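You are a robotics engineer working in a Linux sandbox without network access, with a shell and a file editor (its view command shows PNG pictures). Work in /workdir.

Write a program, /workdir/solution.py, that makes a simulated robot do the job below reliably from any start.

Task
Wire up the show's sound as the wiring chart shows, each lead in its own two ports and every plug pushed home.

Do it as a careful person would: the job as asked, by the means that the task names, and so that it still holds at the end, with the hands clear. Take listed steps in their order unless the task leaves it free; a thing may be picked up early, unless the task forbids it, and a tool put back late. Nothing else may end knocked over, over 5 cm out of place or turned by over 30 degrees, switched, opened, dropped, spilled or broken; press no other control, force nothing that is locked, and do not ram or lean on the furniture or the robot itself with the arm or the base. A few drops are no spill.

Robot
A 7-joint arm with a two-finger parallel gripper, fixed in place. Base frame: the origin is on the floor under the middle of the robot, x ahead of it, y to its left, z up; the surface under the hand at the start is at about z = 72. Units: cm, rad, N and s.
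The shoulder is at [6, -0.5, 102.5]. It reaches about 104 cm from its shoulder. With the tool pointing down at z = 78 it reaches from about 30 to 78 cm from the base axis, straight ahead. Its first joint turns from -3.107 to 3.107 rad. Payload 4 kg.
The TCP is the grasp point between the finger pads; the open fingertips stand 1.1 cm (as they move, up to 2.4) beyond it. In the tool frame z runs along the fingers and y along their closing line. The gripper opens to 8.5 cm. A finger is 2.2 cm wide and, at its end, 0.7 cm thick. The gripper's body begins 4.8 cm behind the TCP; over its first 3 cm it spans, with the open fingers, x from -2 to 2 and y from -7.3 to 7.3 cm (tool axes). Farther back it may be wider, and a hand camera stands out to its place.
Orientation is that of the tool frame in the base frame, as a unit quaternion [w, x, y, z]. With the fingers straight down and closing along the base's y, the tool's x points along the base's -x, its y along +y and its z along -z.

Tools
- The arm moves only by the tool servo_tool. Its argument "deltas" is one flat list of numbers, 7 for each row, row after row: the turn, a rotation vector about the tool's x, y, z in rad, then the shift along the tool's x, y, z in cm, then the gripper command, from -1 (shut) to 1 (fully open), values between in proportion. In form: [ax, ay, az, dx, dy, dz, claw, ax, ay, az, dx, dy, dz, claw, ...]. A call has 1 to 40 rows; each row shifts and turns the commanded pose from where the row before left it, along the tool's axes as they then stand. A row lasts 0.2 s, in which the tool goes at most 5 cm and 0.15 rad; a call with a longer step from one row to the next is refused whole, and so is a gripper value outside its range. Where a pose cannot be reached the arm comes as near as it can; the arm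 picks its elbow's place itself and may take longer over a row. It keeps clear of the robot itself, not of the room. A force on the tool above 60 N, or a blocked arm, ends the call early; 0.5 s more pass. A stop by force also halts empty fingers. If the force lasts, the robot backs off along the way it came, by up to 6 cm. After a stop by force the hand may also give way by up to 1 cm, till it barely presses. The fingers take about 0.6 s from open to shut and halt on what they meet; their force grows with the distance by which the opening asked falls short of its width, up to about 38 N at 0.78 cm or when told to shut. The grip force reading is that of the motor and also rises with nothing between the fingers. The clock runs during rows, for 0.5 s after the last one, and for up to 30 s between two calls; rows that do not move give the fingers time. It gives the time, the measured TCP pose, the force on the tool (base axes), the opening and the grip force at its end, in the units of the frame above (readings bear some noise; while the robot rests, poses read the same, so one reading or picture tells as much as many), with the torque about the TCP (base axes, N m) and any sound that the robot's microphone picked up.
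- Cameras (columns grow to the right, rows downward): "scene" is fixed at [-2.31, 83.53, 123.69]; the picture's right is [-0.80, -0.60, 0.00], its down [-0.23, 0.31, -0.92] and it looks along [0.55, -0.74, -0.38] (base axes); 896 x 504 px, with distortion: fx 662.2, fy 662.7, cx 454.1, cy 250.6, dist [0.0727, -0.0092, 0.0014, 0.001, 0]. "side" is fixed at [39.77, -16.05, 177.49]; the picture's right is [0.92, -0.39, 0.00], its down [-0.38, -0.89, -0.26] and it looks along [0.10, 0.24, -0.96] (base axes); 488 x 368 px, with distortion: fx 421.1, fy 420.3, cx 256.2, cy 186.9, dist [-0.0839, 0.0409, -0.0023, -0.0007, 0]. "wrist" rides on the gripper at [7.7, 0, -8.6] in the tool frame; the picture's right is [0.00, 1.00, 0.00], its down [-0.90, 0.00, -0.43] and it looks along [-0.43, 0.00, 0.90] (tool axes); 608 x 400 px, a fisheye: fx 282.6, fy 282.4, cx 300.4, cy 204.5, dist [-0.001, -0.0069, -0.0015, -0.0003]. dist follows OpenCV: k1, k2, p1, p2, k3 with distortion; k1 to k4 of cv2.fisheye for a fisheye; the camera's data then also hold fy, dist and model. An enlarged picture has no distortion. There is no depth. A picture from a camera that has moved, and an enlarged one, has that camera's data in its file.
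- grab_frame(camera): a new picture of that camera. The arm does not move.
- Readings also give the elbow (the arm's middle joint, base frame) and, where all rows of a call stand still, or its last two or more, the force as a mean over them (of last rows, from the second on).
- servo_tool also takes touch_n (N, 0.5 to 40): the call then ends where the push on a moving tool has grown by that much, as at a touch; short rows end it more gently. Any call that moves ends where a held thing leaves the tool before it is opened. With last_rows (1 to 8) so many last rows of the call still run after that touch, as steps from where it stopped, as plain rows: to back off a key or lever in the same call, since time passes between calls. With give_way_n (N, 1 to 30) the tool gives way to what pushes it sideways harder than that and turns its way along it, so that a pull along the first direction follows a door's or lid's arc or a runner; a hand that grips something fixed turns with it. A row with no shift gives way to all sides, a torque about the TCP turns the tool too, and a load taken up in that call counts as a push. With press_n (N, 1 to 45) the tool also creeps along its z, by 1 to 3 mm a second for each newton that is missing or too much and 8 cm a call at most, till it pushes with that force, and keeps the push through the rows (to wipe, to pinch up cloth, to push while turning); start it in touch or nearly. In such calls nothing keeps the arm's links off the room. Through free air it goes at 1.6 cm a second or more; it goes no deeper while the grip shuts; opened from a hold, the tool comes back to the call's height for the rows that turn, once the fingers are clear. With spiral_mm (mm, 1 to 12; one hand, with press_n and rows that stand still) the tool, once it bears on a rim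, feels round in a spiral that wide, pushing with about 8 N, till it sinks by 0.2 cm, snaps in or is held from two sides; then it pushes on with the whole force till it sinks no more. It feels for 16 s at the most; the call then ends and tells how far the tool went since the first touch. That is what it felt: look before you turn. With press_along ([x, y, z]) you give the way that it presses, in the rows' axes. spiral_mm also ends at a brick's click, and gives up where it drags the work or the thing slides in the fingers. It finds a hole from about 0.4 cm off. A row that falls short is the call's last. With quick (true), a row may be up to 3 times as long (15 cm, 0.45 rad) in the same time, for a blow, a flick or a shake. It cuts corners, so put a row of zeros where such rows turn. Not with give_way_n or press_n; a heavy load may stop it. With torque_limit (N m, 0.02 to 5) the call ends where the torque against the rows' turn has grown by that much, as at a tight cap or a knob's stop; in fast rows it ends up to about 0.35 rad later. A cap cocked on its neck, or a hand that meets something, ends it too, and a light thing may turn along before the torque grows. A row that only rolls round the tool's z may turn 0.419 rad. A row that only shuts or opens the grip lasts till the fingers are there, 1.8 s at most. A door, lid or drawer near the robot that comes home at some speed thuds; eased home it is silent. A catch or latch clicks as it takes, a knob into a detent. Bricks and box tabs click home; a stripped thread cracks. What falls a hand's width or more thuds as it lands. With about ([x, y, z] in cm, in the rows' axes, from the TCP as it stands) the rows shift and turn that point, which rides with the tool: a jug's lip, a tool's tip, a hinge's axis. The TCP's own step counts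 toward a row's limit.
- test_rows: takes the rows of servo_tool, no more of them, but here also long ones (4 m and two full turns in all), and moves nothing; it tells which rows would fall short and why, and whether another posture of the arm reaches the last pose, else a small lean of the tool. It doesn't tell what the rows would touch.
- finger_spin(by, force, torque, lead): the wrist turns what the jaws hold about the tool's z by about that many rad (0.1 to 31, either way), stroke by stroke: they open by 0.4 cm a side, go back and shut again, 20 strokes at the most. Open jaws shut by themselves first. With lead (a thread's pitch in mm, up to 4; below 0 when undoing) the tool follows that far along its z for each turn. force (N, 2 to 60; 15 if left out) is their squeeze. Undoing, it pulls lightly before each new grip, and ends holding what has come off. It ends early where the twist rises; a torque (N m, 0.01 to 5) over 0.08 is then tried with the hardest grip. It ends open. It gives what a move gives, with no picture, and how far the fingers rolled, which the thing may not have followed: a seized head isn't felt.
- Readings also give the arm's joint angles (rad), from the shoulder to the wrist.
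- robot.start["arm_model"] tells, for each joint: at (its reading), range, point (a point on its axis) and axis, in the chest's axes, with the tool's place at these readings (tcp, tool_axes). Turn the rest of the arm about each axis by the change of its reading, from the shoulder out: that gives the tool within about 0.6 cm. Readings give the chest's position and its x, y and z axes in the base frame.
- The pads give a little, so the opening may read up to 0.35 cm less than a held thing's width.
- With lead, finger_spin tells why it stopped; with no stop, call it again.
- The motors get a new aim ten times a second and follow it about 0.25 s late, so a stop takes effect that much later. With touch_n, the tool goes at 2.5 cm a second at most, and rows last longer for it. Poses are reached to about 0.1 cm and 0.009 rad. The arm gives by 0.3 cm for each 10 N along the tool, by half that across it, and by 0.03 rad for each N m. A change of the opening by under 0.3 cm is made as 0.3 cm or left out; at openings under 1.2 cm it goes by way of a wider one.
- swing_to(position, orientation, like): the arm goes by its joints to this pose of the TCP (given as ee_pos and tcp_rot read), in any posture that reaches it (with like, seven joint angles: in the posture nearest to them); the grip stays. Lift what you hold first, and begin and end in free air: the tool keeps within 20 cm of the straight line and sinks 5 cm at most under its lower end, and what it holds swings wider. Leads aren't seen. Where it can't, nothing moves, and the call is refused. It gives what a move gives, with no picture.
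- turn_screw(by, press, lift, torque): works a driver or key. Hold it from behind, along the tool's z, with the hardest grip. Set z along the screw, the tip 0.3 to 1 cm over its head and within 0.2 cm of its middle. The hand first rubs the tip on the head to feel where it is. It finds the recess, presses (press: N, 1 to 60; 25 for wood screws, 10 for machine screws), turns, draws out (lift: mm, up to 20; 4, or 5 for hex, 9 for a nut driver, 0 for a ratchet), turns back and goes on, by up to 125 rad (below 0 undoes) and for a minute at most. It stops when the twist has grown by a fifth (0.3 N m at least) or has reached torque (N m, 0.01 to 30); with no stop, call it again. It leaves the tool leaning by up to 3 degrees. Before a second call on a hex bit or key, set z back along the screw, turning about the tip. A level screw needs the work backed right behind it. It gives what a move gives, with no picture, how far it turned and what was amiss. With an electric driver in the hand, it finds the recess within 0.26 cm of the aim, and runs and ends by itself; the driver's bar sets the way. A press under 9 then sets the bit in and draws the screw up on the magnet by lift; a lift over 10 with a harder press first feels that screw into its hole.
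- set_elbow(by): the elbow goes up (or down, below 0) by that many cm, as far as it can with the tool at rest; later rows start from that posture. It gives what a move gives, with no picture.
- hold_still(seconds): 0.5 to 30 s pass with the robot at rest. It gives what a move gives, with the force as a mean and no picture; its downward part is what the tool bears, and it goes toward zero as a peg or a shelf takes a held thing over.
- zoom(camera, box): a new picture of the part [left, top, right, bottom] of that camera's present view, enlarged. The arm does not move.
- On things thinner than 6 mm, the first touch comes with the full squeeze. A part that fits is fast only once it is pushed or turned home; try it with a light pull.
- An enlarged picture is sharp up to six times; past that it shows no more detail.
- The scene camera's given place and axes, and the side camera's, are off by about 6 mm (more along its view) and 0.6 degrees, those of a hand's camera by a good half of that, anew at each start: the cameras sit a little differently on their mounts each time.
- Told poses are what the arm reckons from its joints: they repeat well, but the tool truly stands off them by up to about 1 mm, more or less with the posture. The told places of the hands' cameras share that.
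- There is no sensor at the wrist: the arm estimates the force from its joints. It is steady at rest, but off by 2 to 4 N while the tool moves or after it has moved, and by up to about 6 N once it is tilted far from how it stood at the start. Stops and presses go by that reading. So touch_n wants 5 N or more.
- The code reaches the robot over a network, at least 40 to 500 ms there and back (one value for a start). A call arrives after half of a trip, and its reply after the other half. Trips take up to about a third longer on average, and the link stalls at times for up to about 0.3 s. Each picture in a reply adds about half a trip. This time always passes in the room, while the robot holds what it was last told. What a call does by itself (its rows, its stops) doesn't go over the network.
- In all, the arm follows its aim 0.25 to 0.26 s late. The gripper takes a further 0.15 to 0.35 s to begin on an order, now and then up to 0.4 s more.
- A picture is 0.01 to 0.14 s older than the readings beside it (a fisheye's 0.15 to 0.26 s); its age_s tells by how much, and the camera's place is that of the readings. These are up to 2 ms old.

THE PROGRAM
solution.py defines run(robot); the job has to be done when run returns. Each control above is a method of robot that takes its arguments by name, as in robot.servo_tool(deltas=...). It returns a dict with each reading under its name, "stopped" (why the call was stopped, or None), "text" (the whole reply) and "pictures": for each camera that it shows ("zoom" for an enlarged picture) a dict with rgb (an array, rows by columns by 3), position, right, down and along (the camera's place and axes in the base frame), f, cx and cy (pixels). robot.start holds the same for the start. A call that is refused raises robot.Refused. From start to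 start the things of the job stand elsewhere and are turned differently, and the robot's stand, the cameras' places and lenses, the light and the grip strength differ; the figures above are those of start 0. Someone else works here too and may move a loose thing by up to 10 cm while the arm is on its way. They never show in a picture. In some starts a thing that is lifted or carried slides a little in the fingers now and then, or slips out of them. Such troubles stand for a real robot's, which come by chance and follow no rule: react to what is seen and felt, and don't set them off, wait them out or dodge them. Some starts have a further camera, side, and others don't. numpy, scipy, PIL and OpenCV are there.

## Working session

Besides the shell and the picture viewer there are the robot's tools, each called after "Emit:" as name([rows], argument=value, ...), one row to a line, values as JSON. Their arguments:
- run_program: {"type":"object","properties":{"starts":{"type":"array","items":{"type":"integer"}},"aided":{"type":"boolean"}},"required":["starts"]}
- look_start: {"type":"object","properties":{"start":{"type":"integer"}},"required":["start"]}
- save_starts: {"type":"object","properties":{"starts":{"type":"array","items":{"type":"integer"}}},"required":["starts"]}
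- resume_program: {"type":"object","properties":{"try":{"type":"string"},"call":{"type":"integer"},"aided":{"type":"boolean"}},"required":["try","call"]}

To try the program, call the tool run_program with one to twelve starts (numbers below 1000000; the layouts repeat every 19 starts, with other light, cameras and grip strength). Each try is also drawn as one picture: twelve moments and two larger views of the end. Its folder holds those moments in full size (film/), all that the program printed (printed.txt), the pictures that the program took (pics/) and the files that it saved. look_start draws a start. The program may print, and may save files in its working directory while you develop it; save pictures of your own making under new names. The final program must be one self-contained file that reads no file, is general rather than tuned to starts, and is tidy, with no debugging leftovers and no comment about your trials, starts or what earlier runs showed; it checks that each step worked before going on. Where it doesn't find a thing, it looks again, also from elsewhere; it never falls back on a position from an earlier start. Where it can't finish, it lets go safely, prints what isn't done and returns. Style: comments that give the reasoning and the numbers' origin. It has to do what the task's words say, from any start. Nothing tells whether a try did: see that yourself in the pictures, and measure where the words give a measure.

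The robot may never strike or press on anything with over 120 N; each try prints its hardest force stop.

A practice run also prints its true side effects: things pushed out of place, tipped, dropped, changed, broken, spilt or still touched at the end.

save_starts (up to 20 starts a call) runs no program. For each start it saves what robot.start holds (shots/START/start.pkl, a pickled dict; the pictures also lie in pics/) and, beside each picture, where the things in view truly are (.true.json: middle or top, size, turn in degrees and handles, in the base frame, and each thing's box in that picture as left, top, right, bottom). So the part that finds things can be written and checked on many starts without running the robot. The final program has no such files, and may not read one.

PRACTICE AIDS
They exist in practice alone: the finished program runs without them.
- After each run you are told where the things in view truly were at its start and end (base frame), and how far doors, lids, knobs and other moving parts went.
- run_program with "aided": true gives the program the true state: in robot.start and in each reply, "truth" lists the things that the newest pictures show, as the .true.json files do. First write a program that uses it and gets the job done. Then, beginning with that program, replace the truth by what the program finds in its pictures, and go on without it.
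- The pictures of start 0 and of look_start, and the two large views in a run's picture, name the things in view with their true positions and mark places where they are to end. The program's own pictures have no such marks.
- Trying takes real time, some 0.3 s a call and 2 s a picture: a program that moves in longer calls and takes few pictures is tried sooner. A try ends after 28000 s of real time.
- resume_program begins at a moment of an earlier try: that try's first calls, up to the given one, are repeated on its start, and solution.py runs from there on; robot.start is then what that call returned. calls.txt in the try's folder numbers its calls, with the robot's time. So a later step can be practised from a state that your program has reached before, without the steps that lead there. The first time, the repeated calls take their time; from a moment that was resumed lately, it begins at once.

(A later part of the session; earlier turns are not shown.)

View /workdir/dev/chk/o2.png

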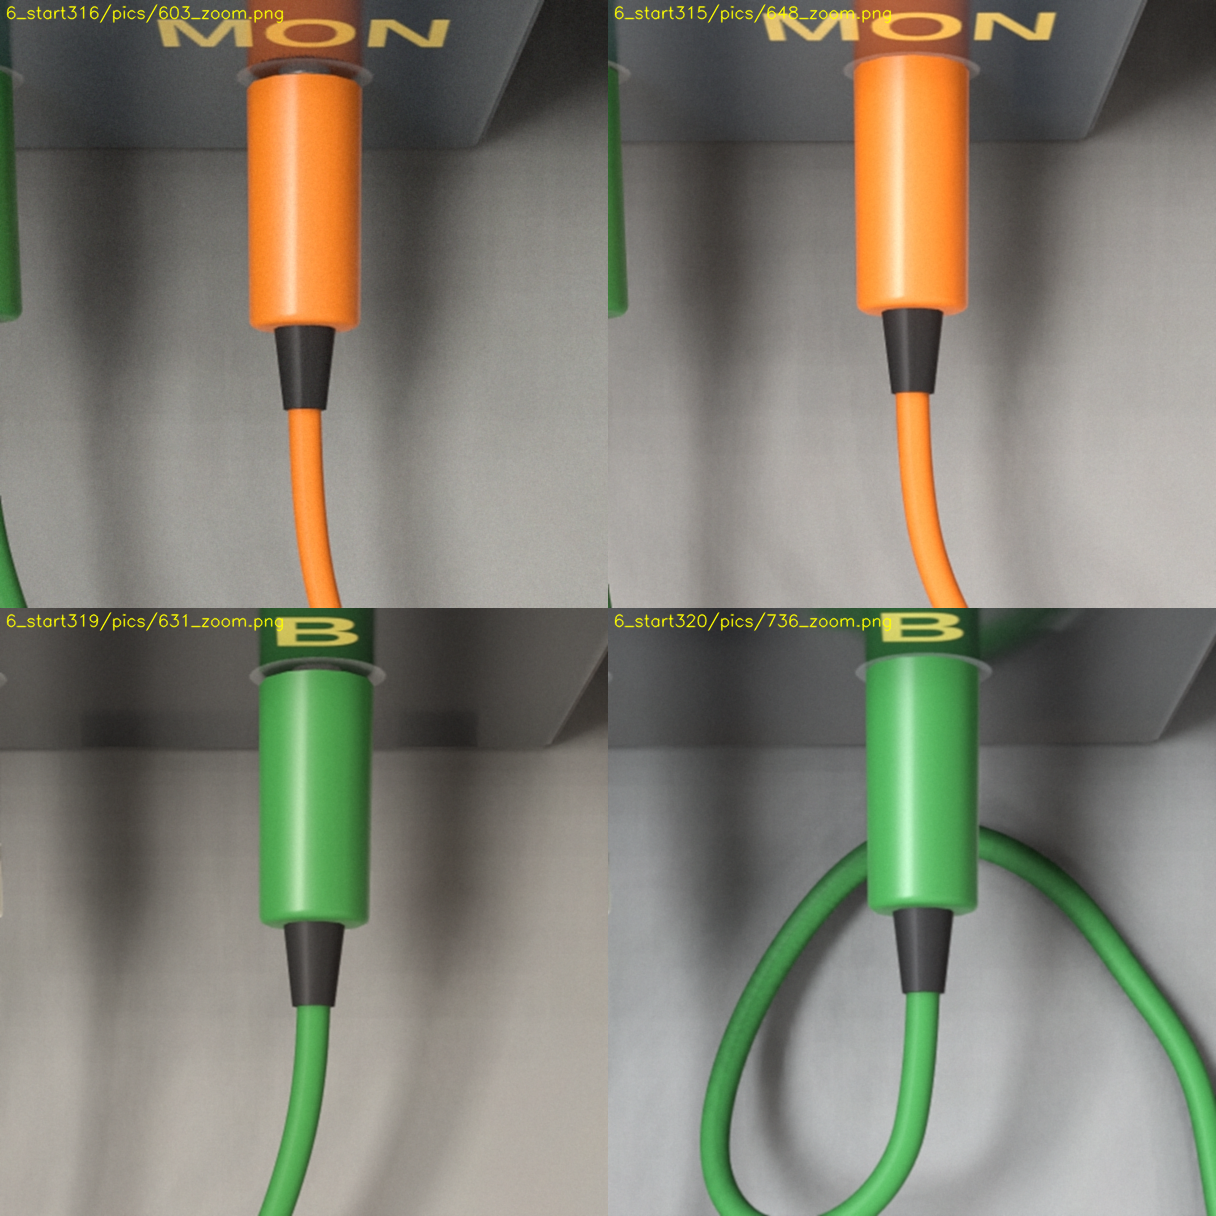

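```bash
cd /workdir && ls dev/src && wc -l dev/src/* && cat dev/build.sh && grep -n "^def \|^class \|^    def " solution.py
```

```text
a_core.py
b_survey.py
c_chart.py
d_leads.py
e_plan.py
f_measure.py
g_work.py
   380 dev/src/a_core.py
   250 dev/src/b_survey.py
   132 dev/src/c_chart.py
   229 dev/src/d_leads.py
   407 dev/src/e_plan.py
    88 dev/src/f_measure.py
   515 dev/src/g_work.py
  2001 total
#!/bin/bash
# build.sh [test-file]  -> solution.py with harness ; build.sh final -> clean
cd /workdir
if [ "$1" = final ]; then cat dev/src/*.py | grep -vE '^\s*(say|note)\(|global FIT' > solution.py; else cat dev/src/*.py $@ dev/debug.py > solution.py; fi
cat dev/src/*.py > dev/sol.py
python3 -m py_compile solution.py && wc -l solution.py
52:class Trouble(Exception):
58:def wrap(angle):
62:def unit(v):
66:def heading(yaw):
70:def plan(points):
75:def flat(places, z=0.0):
80:def tool_axes(pose):
86:def pose_from(tip, axes, near_yaw):
91:def shifted(pose, shift):
95:def grid(*values):
100:class Frame:
103:    def __init__(self, x=0.0, y=0.0, yaw=0.0):
108:    def from_base(self, points):
111:    def to_base(self, points):
115:class View:
121:    def __init__(self, picture, frame, mount=np.zeros(6)):
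130:    def project(self, points):
133:    def pixels(self, local):
148:    def rays(self, pixels):
153:    def on_plane(self, pixels, axis, level):
158:    def sample(self, points):
170:class Arm:
173:    def __init__(self, robot):
194:    def measured(self):
200:    def force(self):
203:    def use_frame(self, frame):
208:    def camera_in_tool(self):
216:    def azimuth(self, points):
221:    def unwound(self, poses):
228:    def strain(self, poses):
251:    def call(self, name, **arguments):
255:    def rows(self, poses, step, turn=0.14):
275:    def deltas(self, steps):
279:    def can(self, *poses):
292:    def move(self, *poses, step=4.0, rest=0, **options):
307:    def arrive(self, *poses, **options):
321:    def grip(self, opening):
326:    def swing(self, pose):
344:    def swing_direct(self, pose):
355:    def is_plain(self):
362:    def pixels_from(self, poses, points):
368:    def look(self, points):
384:def guess_rows(views):
403:    def strip(image, depth, length, ahead):
435:def ellipse_points(ellipse, scale):
443:def find_rings(view):
447:    def shades(ellipse, scales):
479:class Survey:
482:    def __init__(self, arm):
487:    def add(self, view):
497:    def places(self):
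502:    def match(self):
527:    def named(self):
532:    def adjust(self):
566:def viewing_pose(arm, points, eye, yaw=0.0, tilt=rad(10)):
585:def go_high(arm, pose):
592:def front_patch(y, half_width):
597:def find_row(arm):
615:def find_ports(arm):
639:def colour_layers(rgb, ground):
648:def on_board(px):
657:def find_rows(view):
695:def ink_columns(ink):
703:def lettered(name):
714:def read_label(grey):
737:def read_row(arm, row, homography):
749:def read_chart(arm):
771:class Plug:
774:    def __init__(self, colour, size, middle, yaw, score):
778:    def at(self, ahead):
782:def undo_glare(layers, rgb, shades):
798:def table_layers(rgb, seen):
815:class TopView:
825:    def __init__(self, tiles, loose, plugged):
856:    def cells(self, points):
859:    def read(self, layer, points):
863:    def leads_with(self, loose_ends, but=None):
869:    def find_plugs(self, colour, size):
913:    def follow(self, colour, start, yaws):
940:    def trace(self, plug):
944:    def cord_ends(self, colour, size):
960:    def draw(self, layer, points, width, value):
965:    def heights(self, target=None):
1003:def hand_outline(opening):
1027:def placed(poses, points):
1032:class Desk:
1035:    def __init__(self, ports):
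1039:    def plugged_ports(self):
1042:    def obstacles(self):
1060:    def clearance(self, poses, opening):
1073:class Hold:
1077:    def __init__(self, front, tilt):
1080:    def at(self, ahead):
1083:    def pose(self, front, roll):
1089:class Grasp:
1097:    def __init__(self, kind, plug, pose, opening, cost, behind):
1102:    def above(self, height):
1107:    def hold(self):
1112:def across(points, yaws, tilts, rolls, floor, opening):
1124:def dragged(chain, moves):
1139:def least_cost(grasps):
1143:class Planner:
1146:    def __init__(self, arm, desk):
1150:    def crushing(self, top, heights, poses, opening, width):
1163:    def cheapest(self, kind, plug, poses, opening, cost, behind, margin=0.2):
1182:    def port_roll(self, hold, port, slack=0.0):
1198:    def for_plugging(self, top, plug, port):
1221:    def barrel_pinch(self, top, plug):
1235:    def cord_press(self, top, plug, cord, stretch):
1266:    def edge_pinch(self, top, plug):
1293:    def hoisting_way(self, grasp, anchor):
1312:    def for_shifting(self, top, plug, anchor):
1325:    def edge_risk(self, top, plug, cord, held, moves):
1338:    def set_goal(self, top, cord, grasp, anchor):
1407:def outline_fit(view, size, fronts, axes, width, with_pin):
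1420:    def rim(ahead, radius, degrees):
1424:    def colours(out):
1446:def measure_hold(view, pose, hold, size):
1456:    def best_of(guesses, width):
1479:def measure_gap(view, port, size):
1497:def raised(pose, back, height):
1502:class Job:
1505:    def __init__(self, arm, desk, wiring):
1515:    def open_ports(self, colour):
1518:    def outer_port(self, colour):
1521:    def anchor(self, colour):
1526:    def is_home(self, name):
1532:    def is_clear(self, way, margin):
1542:    def travel(self, goal):
1558:    def rise(self):
1573:    def tidy_posture(self, near):
1581:    def tile(self, low, high, height, yaw=0.0, x=None):
1595:    def top_view(self, tiles):
1600:    def scan(self):
1613:    def look_again(self, grasp):
1624:    def gap_at(self, name):
1638:    def holding(self, grasp):
1664:    def feel_barrel(self, radius):
1678:    def is_held(self, radius):
1682:    def check_grip(self, radius):
1687:    def let_go(self, opening):
1697:    def shift(self, top, grasp):
1716:    def haul(self, grasp):
1730:    def carry(self, first, last):
1744:    def press(self, name, force, spiral):
1770:    def before_port(self, hold, port, back):
1777:    def line_up(self, grasp, hold, port):
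1794:    def insert(self, grasp, hold, name):
1808:    def plug_in(self, rough, name):
1840:    def push_home(self, name, gap, spiral):
1861:    def see_home(self, name):
1876:    def fetch(self, top, colour):
1897:    def step(self):
1942:    def work(self):
1955:    def undone(self):
1962:def run(robot):
```

```bash
cd /workdir && cat dev/src/f_measure.py dev/src/g_work.py
```

```text
# ----------------------------------------------------------------------- measuring a plug

# Below these values of outline_fit, what was found may be shadows or cords, and no plug.
HELD_FIT, PLUGGED_FIT = 0.5, 0.56


def outline_fit(view, size, fronts, axes, width, with_pin):
    """How well the outline of a plug lies on edges of the picture, from 0 to 1.

    There is one guess for each of fronts (the middle of the barrel's front) and axes.
    Colours are compared across the outline, width cm to either side of it.
    """
    r, pin_r, pin = size
    to_eye = view.position - fronts
    side = unit(np.cross(axes, to_eye))
    basis = np.stack([axes, side, np.cross(side, axes)], 1)
    blur = 0.7 * width * view.f[0] / np.linalg.norm(to_eye[0])
    picture = cv2.GaussianBlur(view.rgb.astype(np.float32), (0, 0), blur)

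    def rim(ahead, radius, degrees):
        arc = radius * heading(rad(degrees))[:, :2]
        return np.column_stack([np.full(len(degrees), ahead), arc])

    def colours(out):
        # The barrel's rear is rounded off.  The pads hide the sides but for their front end.
        sides = np.linspace(-0.55 if with_pin else -2.3, -0.1, 5)
        parts = [rim(out, r, np.linspace(35, 145, 10)),
                 rim(-BARREL - out, 0.88 * r, np.linspace(50, 130, 10)),
                 grid(sides, (-r - out, r + out), [0])]
        if with_pin:
            parts += [grid(np.linspace(0.6, pin - 0.35, 3), (-pin_r - out, pin_r + out), [0]),
                      grid([pin + out], np.linspace(-0.35, 0.35, 6) * pin_r, [0]),
                      rim(out, r, -np.array([30, 40, 50, 58, 122, 130, 140, 150]))]
        px = view.project(fronts[:, None] + np.concatenate(parts) @ basis).astype(np.float32)
        return cv2.remap(picture, px, None, cv2.INTER_LINEAR, borderMode=cv2.BORDER_REPLICATE)

    step = np.linalg.norm(colours(width) - colours(-width), axis=-1)
    edge = step / (step + 20)       # saturates, so that no single glint decides
    if with_pin:
        # The far half of the front rim is an edge of its own only to an eye well ahead of it.
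        shows = np.clip((to_eye * axes).sum(-1, keepdims=True) / 0.6 - 1, 0, 1)
        edge[:, -8:] = shows * edge[:, -8:] + (1 - shows) * 0.3
    return edge.mean(1)


def measure_hold(view, pose, hold, size):
    """The hold as this picture of the hand shows it, or None if the plug isn't made out.

    Between the pads a plug can slide two ways and pitch.  Its small freedom to the side is
    fitted too, lest it spoil the rest.
    """
    axes = tool_axes(pose)
    sight = unit((pose[:3] - view.position) @ axes + hold.front) * [1, 0, 1]
    ways = np.array([hold.at(1) - hold.front, sight, (0, 1, 0)])

    def best_of(guesses, width):
        """The best of each row of guesses (three ways, pitch, yaw), and its fit."""
        each = guesses.reshape(-1, 5)
        tilts = hold.tilt + each[:, 3]
        along = np.column_stack([np.cos(tilts), each[:, 4], np.sin(tilts)])
        fronts = placed(pose, hold.front + each[:, :3] @ ways)
        fit = outline_fit(view, size, fronts, along @ axes.T, width, True)
        # In doubt, the plug has neither pitched nor slid.
        fit -= 0.02 * (np.minimum(np.abs(each[:, 3]) / 0.1, 1) + (each[:, :2] ** 2).sum(1))
        fit = fit.reshape(guesses.shape[:2])
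        return guesses[np.arange(len(fit)), fit.argmax(1)], fit.max(1)

    # Only a sharp fit tells the pitches apart, so each is fitted by itself.
    pitches = grid([0], [0], [0], rad(np.arange(-30, 31, 2)), [0])
    slides = grid(np.linspace(-1.2, 1.2, 49), np.linspace(-0.9, 0.9, 10), (-0.04, 0.04), [0], [0])
    best, _ = best_of(pitches[:, None] + slides, 0.04)
    steps = grid(*[(0, -1, 1)] * 5) * [0.03, 0.12, 0.03, rad(0.5), 0.015]
    for scale in (1, 1, 0.7, 0.5, 0.3):
        best, fits = best_of(best[:, None] + scale * steps, 0.02)
    best, fit = best[fits.argmax()], fits.max()
    global FIT; FIT = fit
    return Hold(hold.front + best[:3] @ ways, hold.tilt + best[3]) if fit > HELD_FIT else None


def measure_gap(view, port, size):
    """How far a plug stands out of its port, from a picture from above; None if none is seen."""
    gap, aside, yaw = grid(np.arange(-0.15, size[2], 0.03), np.linspace(-0.16, 0.16, 9),
                           np.linspace(-0.12, 0.12, 7)).T
    fit = outline_fit(view, size, port + flat(1j * aside - gap), heading(yaw), 0.04, False)
    global FIT; FIT = fit.max()
    return gap[fit.argmax()] if fit.max() > PLUGGED_FIT else None


# ------------------------------------------------------------------------------ the work

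# How far a barrel may seem to stand from its port, in cm.  A picture tells it to 0.1 or 0.2,
# and a plug may stop as little short of its catch, so the catch's snap is listened for too.
HOME, HOME_IF_HEARD = 0.15, 0.26
TOUCH = 12      # N; well over the force reading's error, which is up to 6
SNAG = 15       # N; more than a lead's drag, and far less than tears a cord
STEPS = 60      # twelve plugs, with four more steps for each


def raised(pose, back, height):
    """The pose, moved so that it is at least that far before the boxes and that high."""
    return np.r_[min(pose[0], -back), pose[1], max(pose[2], height), pose[3:]]


class Job:
    """Takes the plugs to their ports, one by one."""

    def __init__(self, arm, desk, wiring):
        self.arm, self.desk, self.wiring = arm, desk, wiring
        self.planner = Planner(arm, desk)
        self.colours = {name: colour for colour, ends in wiring.items() for name in ends}
        self.sizes = {colour: MINI if desk.ports[ends[0]][1] > 0 else JACK
                      for colour, ends in wiring.items()}
        self.tries = dict.fromkeys(wiring, 0)       # steps spent on a lead since it last got on
        self.heard = set()                          # ports whose catch was heard to snap
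        self.troubles = []

    def open_ports(self, colour):
        return [name for name in self.wiring[colour] if name not in self.desk.plugged]

    def outer_port(self, colour):
        return max(self.open_ports(colour), key=lambda name: abs(self.desk.ports[name][1]))

    def anchor(self, colour):
        """The place of the port that already holds one end of this lead, or None."""
        names = [name for name in self.wiring[colour] if name in self.desk.plugged]
        return self.desk.ports[names[0]] if names else None

    def is_home(self, name):
        gap = self.desk.plugged.get(name)
        return gap is not None and gap < (HOME_IF_HEARD if name in self.heard else HOME)

    # Getting about.

    def is_clear(self, way, margin):
        """Whether the hand keeps that margin through the poses, or what it has at their ends."""
        poses = []
        for a, b in zip(way, way[1:]):
            # A pose every 1.5 cm; a turn counts at the camera, 12 cm from the fingertips.
            length = np.linalg.norm((b - a) * (1, 1, 1, 12, 12, 12))
            poses.append(np.linspace(a, b, 2 + int(length / 1.5)))
        clear = self.desk.clearance(np.concatenate(poses), self.arm.opening)
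        return clear.min() > min(margin, clear[0] - 0.1, clear[-1] - 0.1)

    def travel(self, goal):
        """Take the empty hand to a pose, straight or else by way of a height above the boxes."""
        arm = self.arm
        up, over = raised(arm.aim, 4, 18), raised(goal, 4, 18)
        for way in ([goal], [over, goal], [up, goal], [up, over, goal]):
            if self.is_clear([arm.aim, *way], 1.5) and arm.can(*way):
                break
        else:
            self.tidy_posture(goal)
            way = [over, goal]
            if not arm.can(*way):
                raise Trouble("a pose is out of reach")
        if not arm.arrive(*way):
            self.rise()
            raise Trouble("the arm was stopped on its way")

    def rise(self):
        """Lift the empty hand gently, to a height that no cord reaches from its ports.

        A loop of cord can catch round the fingertips, and a pull only tightens it.  It drops
        off when the hand goes low and towards the ports, which gives it slack.
        """
        arm = self.arm
        for aside in (0, -6, 12, -6):
            arm.move(raised(arm.aim, 8, 26), step=2, touch_n=TOUCH)
            slack = np.r_[-10, arm.aim[1] + aside, 7, arm.aim[3], 0, 0]
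            caught = arm.reply["stopped"]
            if not (caught and self.is_clear([arm.aim, slack], 1.0) and arm.can(slack)):
                return
            say('SLACK')
            arm.move(slack, rest=STILL)

    def tidy_posture(self, near):
        """Go by the joints into the plain posture, high up and far from the boxes."""
        arm = self.arm
        arm.move(raised(arm.aim, 6, 26))
        arm.swing(np.r_[-15, np.clip(near[1], -28, 28), 28, near[3], 0, 0])

    # Looking.

    def tile(self, low, high, height, yaw=0.0, x=None):
        """A view of a part of the table from above it, or from that x, with the part's corners."""
        low, high = np.maximum(low, (-STRIP - 1, -99)), np.minimum(high, (0, 99))
        corners = grid((low[0], high[0] + 0.3), (low[1], high[1]), [0])
        middle = (low + high) / 2
        pose = viewing_pose(self.arm, corners, (x or min(middle[0], -6), middle[1], height), yaw)
        self.travel(pose)
        if height > 30 and not self.arm.is_plain():
            # Up here the posture can be put right.  If not, the view is just as good.
            with contextlib.suppress(self.arm.robot.Refused):
                self.arm.swing(pose)
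            self.travel(pose)
        return self.arm.look(corners), low, high

    def top_view(self, tiles):
        loose = {colour: (size, len(self.open_ports(colour)))
                 for colour, size in self.sizes.items() if self.open_ports(colour)}
        note('top', tiles=[(len(_SPY.log), t[0].picture, t[1], t[2]) for t in tiles], plugged=dict(self.desk.plugged))
        return TopView(tiles, loose, self.desk.plugged_ports())

    def scan(self):
        """The whole table before the boxes, in overlapping tiles.

        After each trouble the camera changes between two sets of places.  The second is
        farther back, and so sees under the plugs that are in their ports.
        """
        if len(self.troubles) % 2 == 0:
            stations, half, x = (27, -2, -31), 17, None
        else:
            stations, half, x = (33, 11, -12, -36), 14, -23
        return self.top_view([self.tile((-STRIP - 1, y - half), (0, y + half), 38, x=x)
                              for y in stations[::1 if self.arm.aim[1] > 0 else -1]])

    def look_again(self, grasp):
        """A close view of a plug that is about to be taken, and the plug as seen in it."""
        plug = grasp.plug
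        tile = self.tile(plug.middle[:2] - 6, plug.middle[:2] + 6, 27, grasp.pose[3])
        top = self.top_view([tile])
        for seen in top.plugs:
            if seen.colour == plug.colour and np.linalg.norm(seen.middle - plug.middle) < 1.1:
                return top, seen
        self.planner.failed.append(grasp)
        raise Trouble(f"the {plug.colour} plug is not where it was seen")

    def gap_at(self, name):
        """How far the plug in this port stands out, or None if none is seen from three sides."""
        port = self.desk.ports[name]
        patch = port + grid((-6.5, 0.5), (-2.5, 2.5), (-1, 1))
        for aside in (0, -7, 7):
            self.travel(viewing_pose(self.arm, patch, port + (-6, aside, 24)))
            note('seat', name=name)
            gap = measure_gap(self.arm.look(patch), port, self.sizes[self.colours[name]])
            say('GAP', name, gap, FIT)
            if gap is not None:
                return gap
        return None

    # Handling.

    @contextlib.contextmanager
    def holding(self, grasp):
        """Take hold of a thing on the table.  Whatever happens then, let go in the end."""
        arm = self.arm
        arm.opening = grasp.opening
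        self.planner.failed.append(grasp)       # if the place comes up again, this didn't work
        self.travel(grasp.above(7))
        try:
            if not (arm.arrive(grasp.above(1.6), step=1.5, touch_n=TOUCH)
                    and arm.move(grasp.pose, step=0.6, rest=2, touch_n=TOUCH)):
                raise Trouble("the arm was stopped over the table")
            # The arm is soft: on a cord, 0.45 cm thick, it stays high and feels next to nothing.
            if arm.measured()[2] > grasp.pose[2] + (0.3 if grasp.kind == "cord" else 0.2):
                raise Trouble("a finger came down on something")
            if grasp.kind in ("cord", "barrel"):
                # A little lower still.  That puts some 5 N on a cord, and keeps leaning fingers
                # on the table as they shut.
                arm.move(shifted(grasp.pose, (0, 0, -0.12)), rest=1)
            if grasp.kind in ("plug", "barrel"):
                self.feel_barrel(grasp.plug.size[0])
            if grasp.kind != "cord":
                arm.grip(0.0)
                self.check_grip(CORD_R if grasp.kind == "edge" else grasp.plug.size[0])
            yield
        finally:
            self.let_go(grasp.opening and grasp.opening + 0.4)

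    def feel_barrel(self, radius):
        """Close the fingers gently to just over a barrel's width, to feel that it is alone.

        A cord beside it adds 0.2 to 0.3 cm, and the reading is good to 0.06.  Under the full
        squeeze that cord is a wedge, which shoots the barrel out and jolts the hand.  The
        fingers go by their least steps, 0.3 cm.
        """
        arm, loose = self.arm, 2 * radius + 0.1
        for opening in np.arange(loose, arm.opening - 0.2, 0.3)[::-1]:
            arm.grip(opening)
        arm.move(arm.aim, rest=2)       # a step's call may end before the fingers are at rest
        say('FEEL', loose, arm.reply['opening'], arm.reply['grip_force'])
        if arm.reply["opening"] > loose + 0.09:
            raise Trouble("something is caught between a finger and the barrel")

    def is_held(self, radius):
        # The pads give, so the reading may be up to 0.35 short (the task's figure).
        return -0.35 < self.arm.reply["opening"] - 2 * radius < 0.15

    def check_grip(self, radius):
        if not self.is_held(radius):
            opening = self.arm.reply["opening"]
            raise Trouble(f"the fingers are {opening:.2f} cm apart, not {2 * radius:.2f}")

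    def let_go(self, opening):
        """Open the fingers, if they have closed on something, and draw them straight back."""
        arm = self.arm
        if opening > arm.opening + 0.5:
            arm.grip(opening)
        arm.aim = arm.measured()
        # At a port the fingers first leave the box, lest they scrape up its front.
        away = shifted(arm.aim, (-0.5 * (arm.aim[0] > -3 and arm.aim[2] > 2), 0, 0))
        arm.move(away, shifted(away, -7 * tool_axes(away)[:, 2]), step=2)

    def shift(self, top, grasp):
        """Get a plug out into the open, by its barrel or by its cord."""
        arm, plug = self.arm, grasp.plug
< truncated lines 309-313 >
...e Trouble("seen from close by, the plug can't be pinched")
            grasp.plug = plug
            self.planner.set_goal(top, top.trace(plug), grasp, self.anchor(plug.colour))
            way = [grasp.above(HOP)] + [shifted(grasp.goal, (0, 0, z)) for z in (HOP, 0.2)]
        else:
            way = [shifted(grasp.goal, (0, 0, -0.12))]
        say('SHIFT', grasp.kind, plug.colour, plug.middle[:2], np.degrees(wrap(plug.yaw)), 'at', grasp.pose[:3], np.degrees(wrap(grasp.pose[3:])), 'behind', grasp.behind, 'cost', grasp.cost, 'by', (grasp.goal - grasp.pose)[:2], np.degrees(grasp.goal[3] - grasp.pose[3]))
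        with self.holding(grasp):
            if not (self.is_clear([arm.aim, *way], 0.3) and arm.can(*way)):
                raise Trouble("no way to an open place was found")
            arm.move(*way, step=0.6, touch_n=SNAG)      # the next look tells how far it got
        self.rise()

    def haul(self, grasp):
        """Get a plug that hangs over the table's edge back onto the table.

        Sliding its cord wouldn't do: let go, it runs back under the plug's weight.
        """
        arm = self.arm
        way = self.planner.hoisting_way(grasp, self.anchor(grasp.plug.colour))
        say('HAUL', grasp.plug.colour, grasp.pose[:3], np.degrees(grasp.pose[3:]), *[np.r_[p[:3], np.degrees(p[4:])].round() for p in way[1:]])
        with self.holding(grasp):
            for pose in way:
                if not (self.is_clear([arm.aim, pose], 0.5)
                        and arm.move(pose, step=1.0, touch_n=SNAG)):
                    raise Trouble(f"the {grasp.plug.colour} cord could not be hauled up")
        self.rise()

    def carry(self, first, last):
        """Take a plug through the first poses, turn it well away from the boxes and go on
        through the last ones.  It passes over the cords that arch out of the ports."""
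        arm = self.arm
        for x, z in ((-10, 6.5), (-8, 8), (-13, 6.5), (-7, 12), (-10, 16)):
            out, turned = [np.r_[min(p[0], x), p[1], z, p[3:]] for p in (first[-1], last[0])]
            for middle in ([turned], [out, turned]):
                way = [*first, *middle, *last]
                if self.is_clear([first[-1], *middle, last[0]], 1.0) and arm.can(*way):
                    if not arm.arrive(*way, step=2.5):
                        raise Trouble("the plug slipped out, or the arm was stopped")
                    return
        raise Trouble("no way was found to carry the plug")

    def press(self, name, force, spiral):
        """Push the plug in the fingers into that port; True if it was heard to snap in.

        With a spiral, so many mm wide, the robot feels its own way.  With none it keeps to
        a line for 3 s.  As the wrist yields, the fingertips swing round it, and only a line
        along the chord of that arc keeps them at the port's height and the plug straight.
        """
        arm = self.arm

        def push(rows, newtons, along, **options):
            return arm.call("servo_tool", deltas=arm.deltas([np.zeros(6)] * rows), press_n=newtons,
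                            press_along=along.tolist(), **options)["text"]

        if spiral:
            text = push(3, force, tool_axes(arm.aim)[0], spiral_mm=spiral)
        else:
            # The push is eased off in the end, or the hand would spring at the box on letting
            # go.  8 N is more than the force reading's error, so the plug is never pulled.
            chord = np.array([np.cos(SAG / 2), 0, np.sin(SAG / 2)])
            text = push(15, force, chord) + push(10, 8, chord)
        arm.aim = arm.measured()
        self.heard.discard(name)
        if "snap" in text:
            self.heard.add(name)
        return name in self.heard

    def before_port(self, hold, port, back):
        """The hand's pose that has the barrel's front that far before the port."""
        roll = self.planner.port_roll(hold, port, slack=0.4)
        if roll is None:
            raise Trouble("the port can't be reached with the plug held like this")
        return self.arm.unwound(hold.pose(port - (back, 0, 0), roll))

    def line_up(self, grasp, hold, port):
        """Measure the plug in the fingers, and set its pin 1.5 cm before the port.

        It may have lain askew on a cord, or have slid on the way.  Gives the new hold.
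        """
        arm, size = self.arm, grasp.plug.size
        for _ in range(3):
            self.check_grip(size[0])
            ends = hold.at(np.array([-BARREL - SLEEVE, size[2] + 1.2]))
            note('hand', hold=hold, plug=grasp.plug, pose=arm.measured())
            view = arm.look(placed(arm.measured(), np.r_[ends - (0, 1.5, 0), ends + (0, 1.5, 0)]))
            seen = measure_hold(view, arm.measured(), hold, size) or hold
            change, hold = np.linalg.norm(seen.at(size[2]) - hold.at(size[2])), seen
            say('HOLD', FIT, 'change', change, 'tilt', np.degrees(hold.tilt), hold.front)
            if change < 0.3:        # within the reach of the spiral
                break
            arm.arrive(self.before_port(hold, port, size[2] + 1.5), step=1.2)
        return hold

    def insert(self, grasp, hold, name):
        """From before the port, feel for the hole with the pin and push it in."""
        arm, port, pin = self.arm, self.desk.ports[name], grasp.plug.size[2]
        for spiral in (3, 6):
            hold = self.line_up(grasp, hold, port)
            arm.move(self.before_port(hold, port, pin + 0.3), step=1.2)
            if self.press(name, PUSH, spiral):
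                return
            say('NOSNAP', placed(arm.aim, hold.front[None])[0] - port)
            if placed(arm.aim, hold.front[None])[0, 0] > 0.5 - pin:     # in, but not home
                return
            again = self.before_port(hold, port, pin + 1.5)
            arm.arrive(shifted(arm.aim, (-1, 0, 0)), again, step=1.2)
        raise Trouble("the pin did not find the hole")

    def plug_in(self, rough, name):
        """Take a plug from the table to the port of that name."""
        arm, port = self.arm, self.desk.ports[name]
        top, plug = self.look_again(rough)
        grasp = self.planner.for_plugging(top, plug, port)
        if grasp is None or grasp.cost > rough.cost + 2:
            self.planner.failed.append(rough)
            raise Trouble("seen from close by, the plug can't be taken")
        say('GRASP', plug.colour, name, plug.middle[:2], grasp.pose[:3], np.degrees(wrap(grasp.pose[3:])), grasp.opening, 'cost', grasp.cost)
        pin = plug.size[2]
        with self.holding(grasp):
            grasp.pose = arm.measured()
            hold, lifted = grasp.hold(), [grasp.above(6)]
            from_tip = np.arange(0, pin + 1, 0.1)
            over_pin = top.read(top.heights(plug), plug.at(BARREL / 2 + pin - from_tip))
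            crossed = from_tip[over_pin > 0]
            if len(crossed):
                # Draw the pin out from under the cord that crosses it, or it would hook it.
                back = np.r_[-(crossed.max() + 0.7) * heading(plug.yaw), 0, 0, 0]
                say('BACKOUT', back[:2])
                if self.is_clear([arm.aim, grasp.above(0.3) + back], 0.3):
                    lifted = [grasp.above(0.3) + back, grasp.above(6) + back]
            try:
                self.carry(lifted, [self.before_port(hold, port, pin + 1.5)])
                self.insert(grasp, hold, name)
            except Trouble:
                say('PUTBACK')
                if self.is_held(plug.size[0]) and arm.aim[2] > 2:   # lay it back, don't drop it
                    self.carry([shifted(arm.aim, (-3, 0, 0))], [grasp.above(6), grasp.above(0.5)])
                raise
        self.desk.plugged[name] = None
        self.see_home(name)
        self.planner.failed.remove(grasp)
        self.tries[plug.colour] = 0

    def push_home(self, name, gap, spiral):
        """Take a plug that stands out of its port again, and push it as hard as a plug needs.

        The hand starts with more tilt, as it sags more, and near the barrel's rear, as that
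        may slide.  Gives False if the fingers find no barrel there.
        """
        arm, tilt, radius = self.arm, rad(23), self.sizes[self.colours[name]][0]
        hold = Hold(Hold((0, 0, -0.45), tilt).at(BARREL / 2 + 0.9), tilt)
        del self.desk.plugged[name]     # no obstacle, for now
        try:
            pose = self.before_port(hold, self.desk.ports[name], gap)
            arm.opening = 2.4
            self.travel(shifted(pose, -7 * tool_axes(pose)[:, 2]))
            empty = arm.arrive(pose, step=1.5) and arm.grip(0.0) < radius
            if self.is_held(radius):
                self.press(name, HARD_PUSH, spiral)
                say('AGAIN', name, gap, spiral, name in self.heard, arm.force().round())
            self.let_go(2.4)
        finally:
            self.desk.plugged[name] = gap
        return not empty

    def see_home(self, name):
        """Look at a port, and push its plug till it has been both heard and seen to go home.

        There are three pushes at the most, the second of the other kind.
        """
        for pushes in range(4):
            gap = self.desk.plugged[name] = self.gap_at(name)
            if gap is not None and (pushes == 3 or (name in self.heard and self.is_home(name))):
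                return
            if gap is None or not self.push_home(name, gap, spiral=3 * (pushes == 1)):
                del self.desk.plugged[name]
                raise Trouble(f"there is no plug in {name}")

    # Choosing.

    def fetch(self, top, colour):
        """Deal with a lead whose loose plug isn't seen."""
        tries, anchor = self.tries[colour], self.anchor(colour)
        if tries == 1:
            raise Trouble(f"no {colour} plug is seen")     # so first look from elsewhere
        if tries % 4 == 3:      # now and then, see whether it is in its port after all
            for name in self.open_ports(colour):
                if self.gap_at(name) is not None:
                    return self.see_home(name)
        # The cord also ends at the plug that is in; its barrel is 2 cm before the port.
        ends = [end for end in top.cord_ends(colour, self.sizes[colour])
                if anchor is None or abs(plan(end.middle - anchor) + 2) > 4]
        say('ENDS', colour, [end.middle[:2].round(1) for end in ends])
        grasp = least_cost(self.planner.edge_pinch(top, end)
                           for end in ends if end.middle[0] < 1 - STRIP)
        if grasp:
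            return self.haul(grasp)
        grasp = ends and self.planner.for_shifting(top, ends[tries % len(ends)], anchor)
        if not grasp:
            raise Trouble(f"neither a {colour} plug nor a hold on its cord is seen")
        self.shift(top, grasp)

    def step(self):
        """Look at the table and do the next thing that brings a plug to its port."""
        top = self.scan()
        # Where faint plugs have led to nothing, they are set aside for a while.
        loose = {colour: [plug for plug in top.plugs if plug.colour == colour
                          and (plug.score > SURE or self.tries[colour] % 4 < 2)]
                 for colour in self.wiring if self.open_ports(colour)}
        say('SCAN', ' '.join('%s(%.1f %.1f %d %.2f)' % (p.colour[0], *p.middle[:2], np.degrees(wrap(p.yaw)), p.score) for p in top.plugs))

        def urgency(colour):
            # Every lead first gets one end in, after which it can't fall off the table.  The
            # outermost ports go first, so that no plug has to cross a cord that is tied
            # down.  Then the plugs nearest the boxes follow, before more cords arch over
            # them.  One that is cramped there can't wait.  A lead that keeps giving trouble
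            # is put off.
            nearest = max((plug.middle[0] for plug in loose[colour]), default=0)
            put_off = self.tries[colour] // 6
            if self.anchor(colour) is None:
                return put_off, 1, -abs(self.desk.ports[self.outer_port(colour)][1])
            return put_off, 0 if nearest > -6.5 else 2, -nearest

        colour = min(loose, key=urgency)
        self.tries[colour] += 1
        plugs = loose[colour]
        if not plugs:
            return self.fetch(top, colour)
        # The first plug is best the one nearer the table's edge, and goes to the outer port:
        # that way its cord drags the second plug least, and not over the edge.
        name = self.outer_port(colour)
        outermost = min(plug.middle[0] for plug in plugs)

        def best(grasps):
            return min(filter(None, grasps), default=None, key=lambda grasp: (
                grasp.cost + min(0.15 * (grasp.plug.middle[0] - outermost), 0.6)
                + 2 * (grasp.plug.score < SURE)))

        port, anchor = self.desk.ports[name], self.anchor(colour)
        grasp = best(self.planner.for_plugging(top, plug, port) for plug in plugs)
        if grasp is None or grasp.cost > 2:
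            shift = best(self.planner.for_shifting(top, plug, anchor) for plug in plugs)
            say('costs', colour, grasp and grasp.cost, shift and (shift.kind, round(shift.cost, 2)))
            if shift and (grasp is None or shift.cost < grasp.cost):
                return self.shift(top, shift)
        if grasp is None:
            raise Trouble(f"no hold on the {colour} lead is found")
        self.plug_in(grasp, name)

    def work(self):
        """Plug everything in, then look at each port again: later cords tug at earlier plugs."""
        for _ in range(STEPS):
            try:
                if len(self.desk.plugged) < len(self.colours):
                    self.step()
                    continue
                for name in self.desk.ports:
                    self.see_home(name)
                break
            except (Trouble, self.arm.robot.Refused) as trouble:
                say('TROUBLE', trouble)
                self.troubles.append(trouble)

    def undone(self):
        """A line for each port that isn't as the chart shows."""
        return [f"the {colour} plug in {name} is not seen to be home" if name in self.desk.plugged
                else f"no {colour} plug is in {name}"
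                for name, colour in self.colours.items() if not self.is_home(name)]


def run(robot):
    arm = Arm(robot)
    try:
        desk = Desk(find_ports(arm))
        note('ports', ports=desk.ports)
        wiring = read_chart(arm)
        say('CHART', wiring == WIRING or wiring)
    except (Trouble, robot.Refused) as trouble:
        print(f"Not done: nothing is plugged in, as {trouble}.")
        return
    job = Job(arm, desk, wiring)
    job.work()
    arm.move(raised(arm.aim, 10, 25))       # clear of the boxes and the cords
    undone = job.undone()
    if not undone:
        print("All six leads are plugged in as the chart shows.")
        return
    print(f"Not done: {'; '.join(undone)}.")
    if job.troubles:
        print(f"The last thing to go wrong was that {job.troubles[-1]}.")
```

```bash
cd /workdir && sed -n 1,60p dev/src/a_core.py; sed -n 165,380p dev/src/a_core.py; cat dev/debug.py dev/t5.py
```

```text
"""Patch the six leads between the sound boxes as the wiring chart shows.

The hand camera finds the row of ports and, from the same pictures, its own true place on
the hand.  Each plug is then looked for on the table, taken by its barrel, measured in the
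fingers, felt into its port and pushed until it is home.  A plug that can't be taken where
it lies is first moved into the open, or hauled up if it hangs over the table's edge.  At
the end every port is looked at again.

Lengths are in cm, angles in rad.  Once the ports are found, all places are in the "desk
frame": the box fronts are the plane x = 0, x points into them, y runs to the left along
them and z = 0 is the table top.  A pose of the hand is (x, y, z, yaw, tilt, roll): the
middle of the shut fingertips, the heading of the hand's camera side, how far the fingers
point ahead of straight down, and the roll about the heading.
"""
import contextlib
import itertools

import cv2
import numpy as np
from PIL import Image, ImageDraw, ImageFont
from scipy import ndimage, optimize
from scipy.spatial.transform import Rotation

rad = np.radians

TABLE_Z = 72.0      # the task's figure for the table top, base frame
TIP = 2.4           # the task's figure: shut fingertips beyond the TCP
FULL_OPEN = 8.5
STILL = 3           # rows of rest (0.2 s each) that let the arm settle for a picture

# The equipment, as measured in enlarged pictures.  The ports' places along the row only
# tell which ring is which; each port is measured anew.
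PORT_PATTERN = {
    "HOST OUT": 36.0, "GUEST OUT": 28.0, "STOVE OUT": 20.0,
    "MIXER IN 1": 11.8, "MIXER IN 2": 7.4, "MIXER IN 3": 3.0,
    "MIXER A": -3.0, "MIXER B": -7.4, "MIXER MON": -11.8,
    "RECORDER A": -20.3, "RECORDER B": -25.1, "SPEAKER IN": -35.7,
}
PORT_Z = 4.0        # ports above the table
RING_R = 0.87       # the grey ring round each port

# The two sizes of plug: the barrel's radius, and the pin's radius and length.  The mini
# plugs belong in the six ports on the left, whose holes are the narrow ones.  Behind each
# barrel a black sleeve leads to the cord.
MINI, JACK = (0.6, 0.175, 1.4), (0.7, 0.32, 3.0)
BARREL, SLEEVE, CORD_R = 2.8, 1.0, 0.225
TO_CORD = BARREL / 2 + SLEEVE       # from the barrel's middle
CORD_LENGTH = 48.0
STRIP = 28.0        # depth of the table before the boxes


class Trouble(Exception):
    """A step did not work; the text says what was seen or felt."""


# ---------------------------------------------------------------------------- geometry

def wrap(angle):
    return (angle + np.pi) % (2 * np.pi) - np.pi

        return colours.astype(np.float32), seen


# ------------------------------------------------------------------------------ the arm

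class Arm:
    """The robot's controls, with poses in a frame of our choice."""

    def __init__(self, robot):
        self.robot = robot
        self.reply = start = robot.start
        self.frame = Frame()
        self.mount = np.zeros(6)
        self.opening = FULL_OPEN
        model = start["arm_model"]
        joints = np.array(model["point"]) @ np.array(start["chest axes"]) + start["chest position"]
        self.shoulder = joints[1]
        self.upper_arm = np.linalg.norm(joints[3] - joints[1])
        self.forearm = np.linalg.norm(joints[5] - joints[3])
        self.wrist_to_tip = np.linalg.norm(joints[5] - start["ee_pos"]) + TIP
        # With the elbow up, the yaw is the sum of the first and the last joint.  Counting
        # it on from there, without wrapping, keeps every turn inside that joint's range.
        self.aim = np.zeros(6)
        self.aim[3] = self.azimuth(self.frame.from_base(start["ee_pos"])) + start["joint angles"][6]
        self.aim = self.measured()
        self.lens = View(start["pictures"]["wrist"], self.frame)
        axes = tool_axes(self.aim)
        self.told_camera = ((self.lens.position - self.aim[:3]) @ axes, axes.T @ self.lens.axes)

    def measured(self):
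        w, x, y, z = self.reply["tcp_rot"]
        axes = self.frame.axes.T @ Rotation.from_quat([x, y, z, w]).as_matrix()
        tip = self.frame.from_base(self.reply["ee_pos"]) + TIP * axes[:, 2]
        return pose_from(tip, axes, self.aim[3])

    def force(self):
        return np.array(self.reply.get("mean force", self.reply["wrist_force"])) @ self.frame.axes

    def use_frame(self, frame):
        self.aim[:3] = frame.from_base(self.frame.to_base(self.aim[:3]))
        self.aim[3] += self.frame.yaw - frame.yaw
        self.frame = frame

    def camera_in_tool(self):
        """The hand camera's place (from the fingertips) and axes, in the tool's axes."""
        place, axes = self.told_camera
        turn = Rotation.from_rotvec(self.mount[:3]).as_matrix()
        return place + axes @ self.mount[3:], axes @ turn

    # Reach.

    def azimuth(self, points):
        """The heading from the shoulder to the points; it doesn't jump anywhere in front."""
        d = self.frame.to_base(points) - self.shoulder
        return np.arctan2(d[..., 1], d[..., 0]) - self.frame.yaw

    def unwound(self, poses):
        """The same poses, with yaws that put the last joint inside its range."""
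        poses = np.array(poses, float)
        azimuth = self.azimuth(poses[..., :3] - self.wrist_to_tip * tool_axes(poses)[..., 2])
        poses[..., 3] = azimuth + wrap(poses[..., 3] - azimuth)
        return poses

    def strain(self, poses):
        """How hard poses are on the arm, elbow up: 0 is easy, from 1 on they are shunned.

        Joint 4 lets the wrist be 24.4 to 73.5 cm from the shoulder, joint 6 bends 2.04 rad
        and joint 7 turns 3.05 rad.  Near those ends the arm swings its elbow far out.
        """
        axes = tool_axes(poses)
        wrist = poses[..., :3] - self.wrist_to_tip * axes[..., 2]
        line = wrist - self.frame.from_base(self.shoulder)
        span = np.linalg.norm(line, axis=-1)
        corner = (self.forearm ** 2 + span ** 2 - self.upper_arm ** 2) / (2 * self.forearm * span)
        slope = np.arcsin(line[..., 2] / span) - np.arccos(np.clip(corner, -1, 1))
        azimuth = self.azimuth(wrist)
        forearm = heading(azimuth) * np.cos(slope)[..., None]
        forearm[..., 2] = np.sin(slope)
        bend = np.arccos(np.clip((forearm * axes[..., 2]).sum(-1), -1, 1))
        twist = np.abs(wrap(poses[..., 3] - azimuth))
        over_base = np.linalg.norm(line[..., :2], axis=-1)
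        return np.max([(32 - span) / 6.5, (span - 66) / 6, (bend - 1.6) / 0.3, (twist - 2.0) / 0.95,
                       (22 - over_base) / 10, np.zeros_like(span)], axis=0)

    # Moving.

    def call(self, name, **arguments):
        self.reply = getattr(self.robot, name)(**arguments)
        return self.reply

    def rows(self, poses, step, turn=0.14):
        """Rows from the present aim through the poses, each with the pose it ends at.

        The turns stay just under the task's limits: 0.15 rad, or 0.419 for a plain roll.
        """
        rows, last = [], self.aim
        for goal in poses:
            start, change = last, goal - last
            angle = np.linalg.norm(change[3:])
            plain_roll = not np.any(np.abs(np.r_[start[4:], goal[4:], change[:3]]) > 1e-6)
            count = max((np.linalg.norm(change[:3]) + TIP * np.linalg.norm(change[4:])) / step,
                        angle * (1 + abs(np.sin(goal[5]))) ** 0.5 / (0.4 if plain_roll else turn))
            for share in np.linspace(0, 1, int(count) + 2)[1:]:
                pose = start + share * change
                a, b = tool_axes(last), tool_axes(pose)
                shift = (pose[:3] - TIP * b[:, 2] - last[:3] + TIP * a[:, 2]) @ a
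                rows.append((np.r_[Rotation.from_matrix(a.T @ b).as_rotvec(), shift], pose))
                last = pose
        return rows

    def deltas(self, steps):
        claw = 2 * self.opening / FULL_OPEN - 1
        return [float(v) for step in steps for v in (*step, claw)]

    def can(self, *poses):
        """Whether the arm, from its present posture, can follow this way."""
        # A long way is tested in coarser steps, as a call takes 40 rows at the most.
        for step, turn in ((4.0, 0.14), (8.0, 0.3), (20.0, 0.7)):
            rows = self.rows(poses, step, turn)
            if len(rows) <= 40:
                break
        try:
            reply = self.robot.test_rows(deltas=self.deltas(r for r, _ in rows))
        except self.robot.Refused:
            return False
        return "fall short" not in reply["text"]

    def move(self, *poses, step=4.0, rest=0, **options):
        """Go through the poses, step cm to a row, then stand for rest rows.

        Gives False if the arm was stopped or fell short.
        """
        rows = self.rows(poses, step) + [(np.zeros(6), poses[-1])] * rest
        for i in range(0, len(rows), 40):
            part = rows[i:i + 40]
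            reply = self.call("servo_tool", deltas=self.deltas(r for r, _ in part), **options)
            self.aim = part[-1][1]
            if reply["stopped"] or "out of reach" in reply["text"]:
                self.aim = self.measured()
                return False
        return True

    def arrive(self, *poses, **options):
        """Move, and come to rest exactly at the last pose, which has to be in free air.

        Rows count from the robot's own aim, and that shifts when the hand bears on
        something.  A miss beyond the task's 0.1 cm and 0.009 rad is such a shift.
        """
        if not self.move(*poses, rest=STILL, **options):
            return False
        miss = np.abs(self.measured() - self.aim)
        if miss[:3].max() < 0.12 and miss[3:].max() < 0.011:
            return True
        self.aim = self.measured()
        return self.move(poses[-1], rest=STILL)

    def grip(self, opening):
        """Drive the fingers to this opening; gives the opening that they reached."""
        self.opening = opening
        return self.call("servo_tool", deltas=self.deltas([np.zeros(6)]))["opening"]

    def swing(self, pose):
        """Go to the pose by the joints, into the plain posture with the elbow up.

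        Close to the robot the wrist may have turned over.  Turning it back takes the hand
        round a cone as wide as the wrist is bent, and a wide one is refused.  It is then done
        high above the chart, with the fingers along the forearm.
        """
        try:
            self.swing_direct(pose)
        except self.robot.Refused:
            azimuth = self.azimuth(pose[:3])
            tip = self.frame.from_base(self.shoulder) + 43 * heading(azimuth)
            straight = np.r_[tip[:2], 42, azimuth, rad(58), 0]
            if self.can(straight):
                self.move(straight)
            self.swing_direct(straight)
            self.swing_direct(pose)

    def swing_direct(self, pose):
        pose = self.unwound(pose)
        axes = self.frame.axes @ tool_axes(pose)
        azimuth = self.azimuth(pose[:3])
        like = [azimuth + self.frame.yaw, 0.4, 0.0, 1.7, 0.0, 1.0, pose[3] - azimuth]
        self.call("swing_to", position=(self.frame.to_base(pose[:3]) - TIP * axes[:, 2]).tolist(),
                  orientation=np.roll(Rotation.from_matrix(axes).as_quat(), 1).tolist(),
                  like=[float(q) for q in like])
        self.aim = pose
        self.aim = self.measured()

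    def is_plain(self):
        """Whether the elbow is about up and the wrist not turned over, as strain assumes."""
        q = self.reply["joint angles"]
        return q[1] > -0.45 and abs(q[2]) < 0.7 and abs(q[4]) < 1.3

    # Looking.

    def pixels_from(self, poses, points):
        """Where the points would lie in the hand camera's picture: poses by points by 2."""
        place, camera_axes = self.camera_in_tool()
        local = (points - poses[:, None, :3]) @ tool_axes(poses)
        return self.lens.pixels((local - place) @ camera_axes)

    def look(self, points):
        """An enlarged picture from the hand camera, just wide enough for the points.

        The picture is a quarter of a second old, so the move before it has to end with
        STILL rows of rest.
        """
        px = self.pixels_from(self.measured()[None], np.asarray(points, float))[0]
        size = np.array(self.lens.rgb.shape[1::-1])
        low = np.clip(px.min(0), 1, size - 42)
        high = np.clip(px.max(0), low + 40, size - 1)
        reply = self.robot.zoom(camera="wrist", box=np.r_[low, high].tolist())
        return View(reply["pictures"]["zoom"], self.frame, self.mount)


# ---- development harness (not part of the final program)
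import pickle as _pk, time as _tm, traceback as _tb
_OUT = open('debug.txt', 'w')
def say(*a):
    print(*[x.round(2) if isinstance(x, np.ndarray) else round(float(x), 2) if isinstance(x, float) else x for x in a], file=_OUT, flush=True)
class _Spy:
    def __init__(s, robot):
        s._r = robot; s.log = []; s.Refused = robot.Refused; s.start = robot.start; s.t0 = _tm.time(); s.clock = 0
    def __getattr__(s, name):
        f = getattr(s._r, name)
        def g(**k):
            r = f(**k); n = len(s.log) + 1
            s.log.append((name, k, r))
            if 'ee_pos' in r:
                s.clock = r['clock']
                extra = [l for l in r['text'].split('\n') if not l.startswith(('clock','ee_pos','tcp_rot','wrist_force','mean force','moment','opening','grip_force','joint','elbow','chest'))]
                a = globals().get('_ARM'); p = ''
                if a is not None:
                    a.reply = r; m = a.measured(); p = '%s %s F%s' % (m[:3].round(2), np.degrees(wrap(m[3:])).round(0), a.force().round(0))
                say('  #%d %s t=%.0f/%.0f %s o=%.2f q=%s %s %s' % (n, name[:5], r['clock'], _tm.time() - s.t0, p, r['opening'], np.round(r['joint angles'], 1), {x: y for x, y in k.items() if x in ('press_n','spiral_mm','touch_n')} or '', ' | '.join(extra)[:330]))
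            elif name == 'test_rows':
                if 'every row' not in r['text']: say('  #%d test: %s' % (n, r['text'][:200].replace('\n', ' | ')))
            else: say('  #%d %s' % (n, name))
            return r
        return g
_init = Arm.__init__
def _spy_init(self, robot):
    _init(self, robot); globals()['_ARM'] = self
Arm.__init__ = _spy_init
_NOTES = []
def note(kind, **k):
    _NOTES.append((kind, len(_SPY.log), {a: (dict(vars(b)) if hasattr(b, '__dict__') else b) for a, b in k.items()}))
_run = run
def run(robot):
    np.set_printoptions(suppress=True, linewidth=200)
    global _SPY
    _SPY = spy = _Spy(robot)
    try: _run(spy)
    except Exception: say(_tb.format_exc()); print(_tb.format_exc()[-300:])
    a = globals().get('_ARM')
    _pk.dump(dict(start=robot.start, log=spy.log, notes=_NOTES, frame=a and (*a.frame.origin[:2], a.frame.yaw), mount=a and a.mount), open('log.pkl', 'wb'))

WIRING = {"red": ("HOST OUT", "MIXER IN 2"), "blue": ("GUEST OUT", "MIXER IN 3"), "yellow": ("STOVE OUT", "MIXER IN 1"),
          "white": ("MIXER A", "RECORDER A"), "green": ("MIXER B", "RECORDER B"), "orange": ("MIXER MON", "SPEAKER IN")}
```

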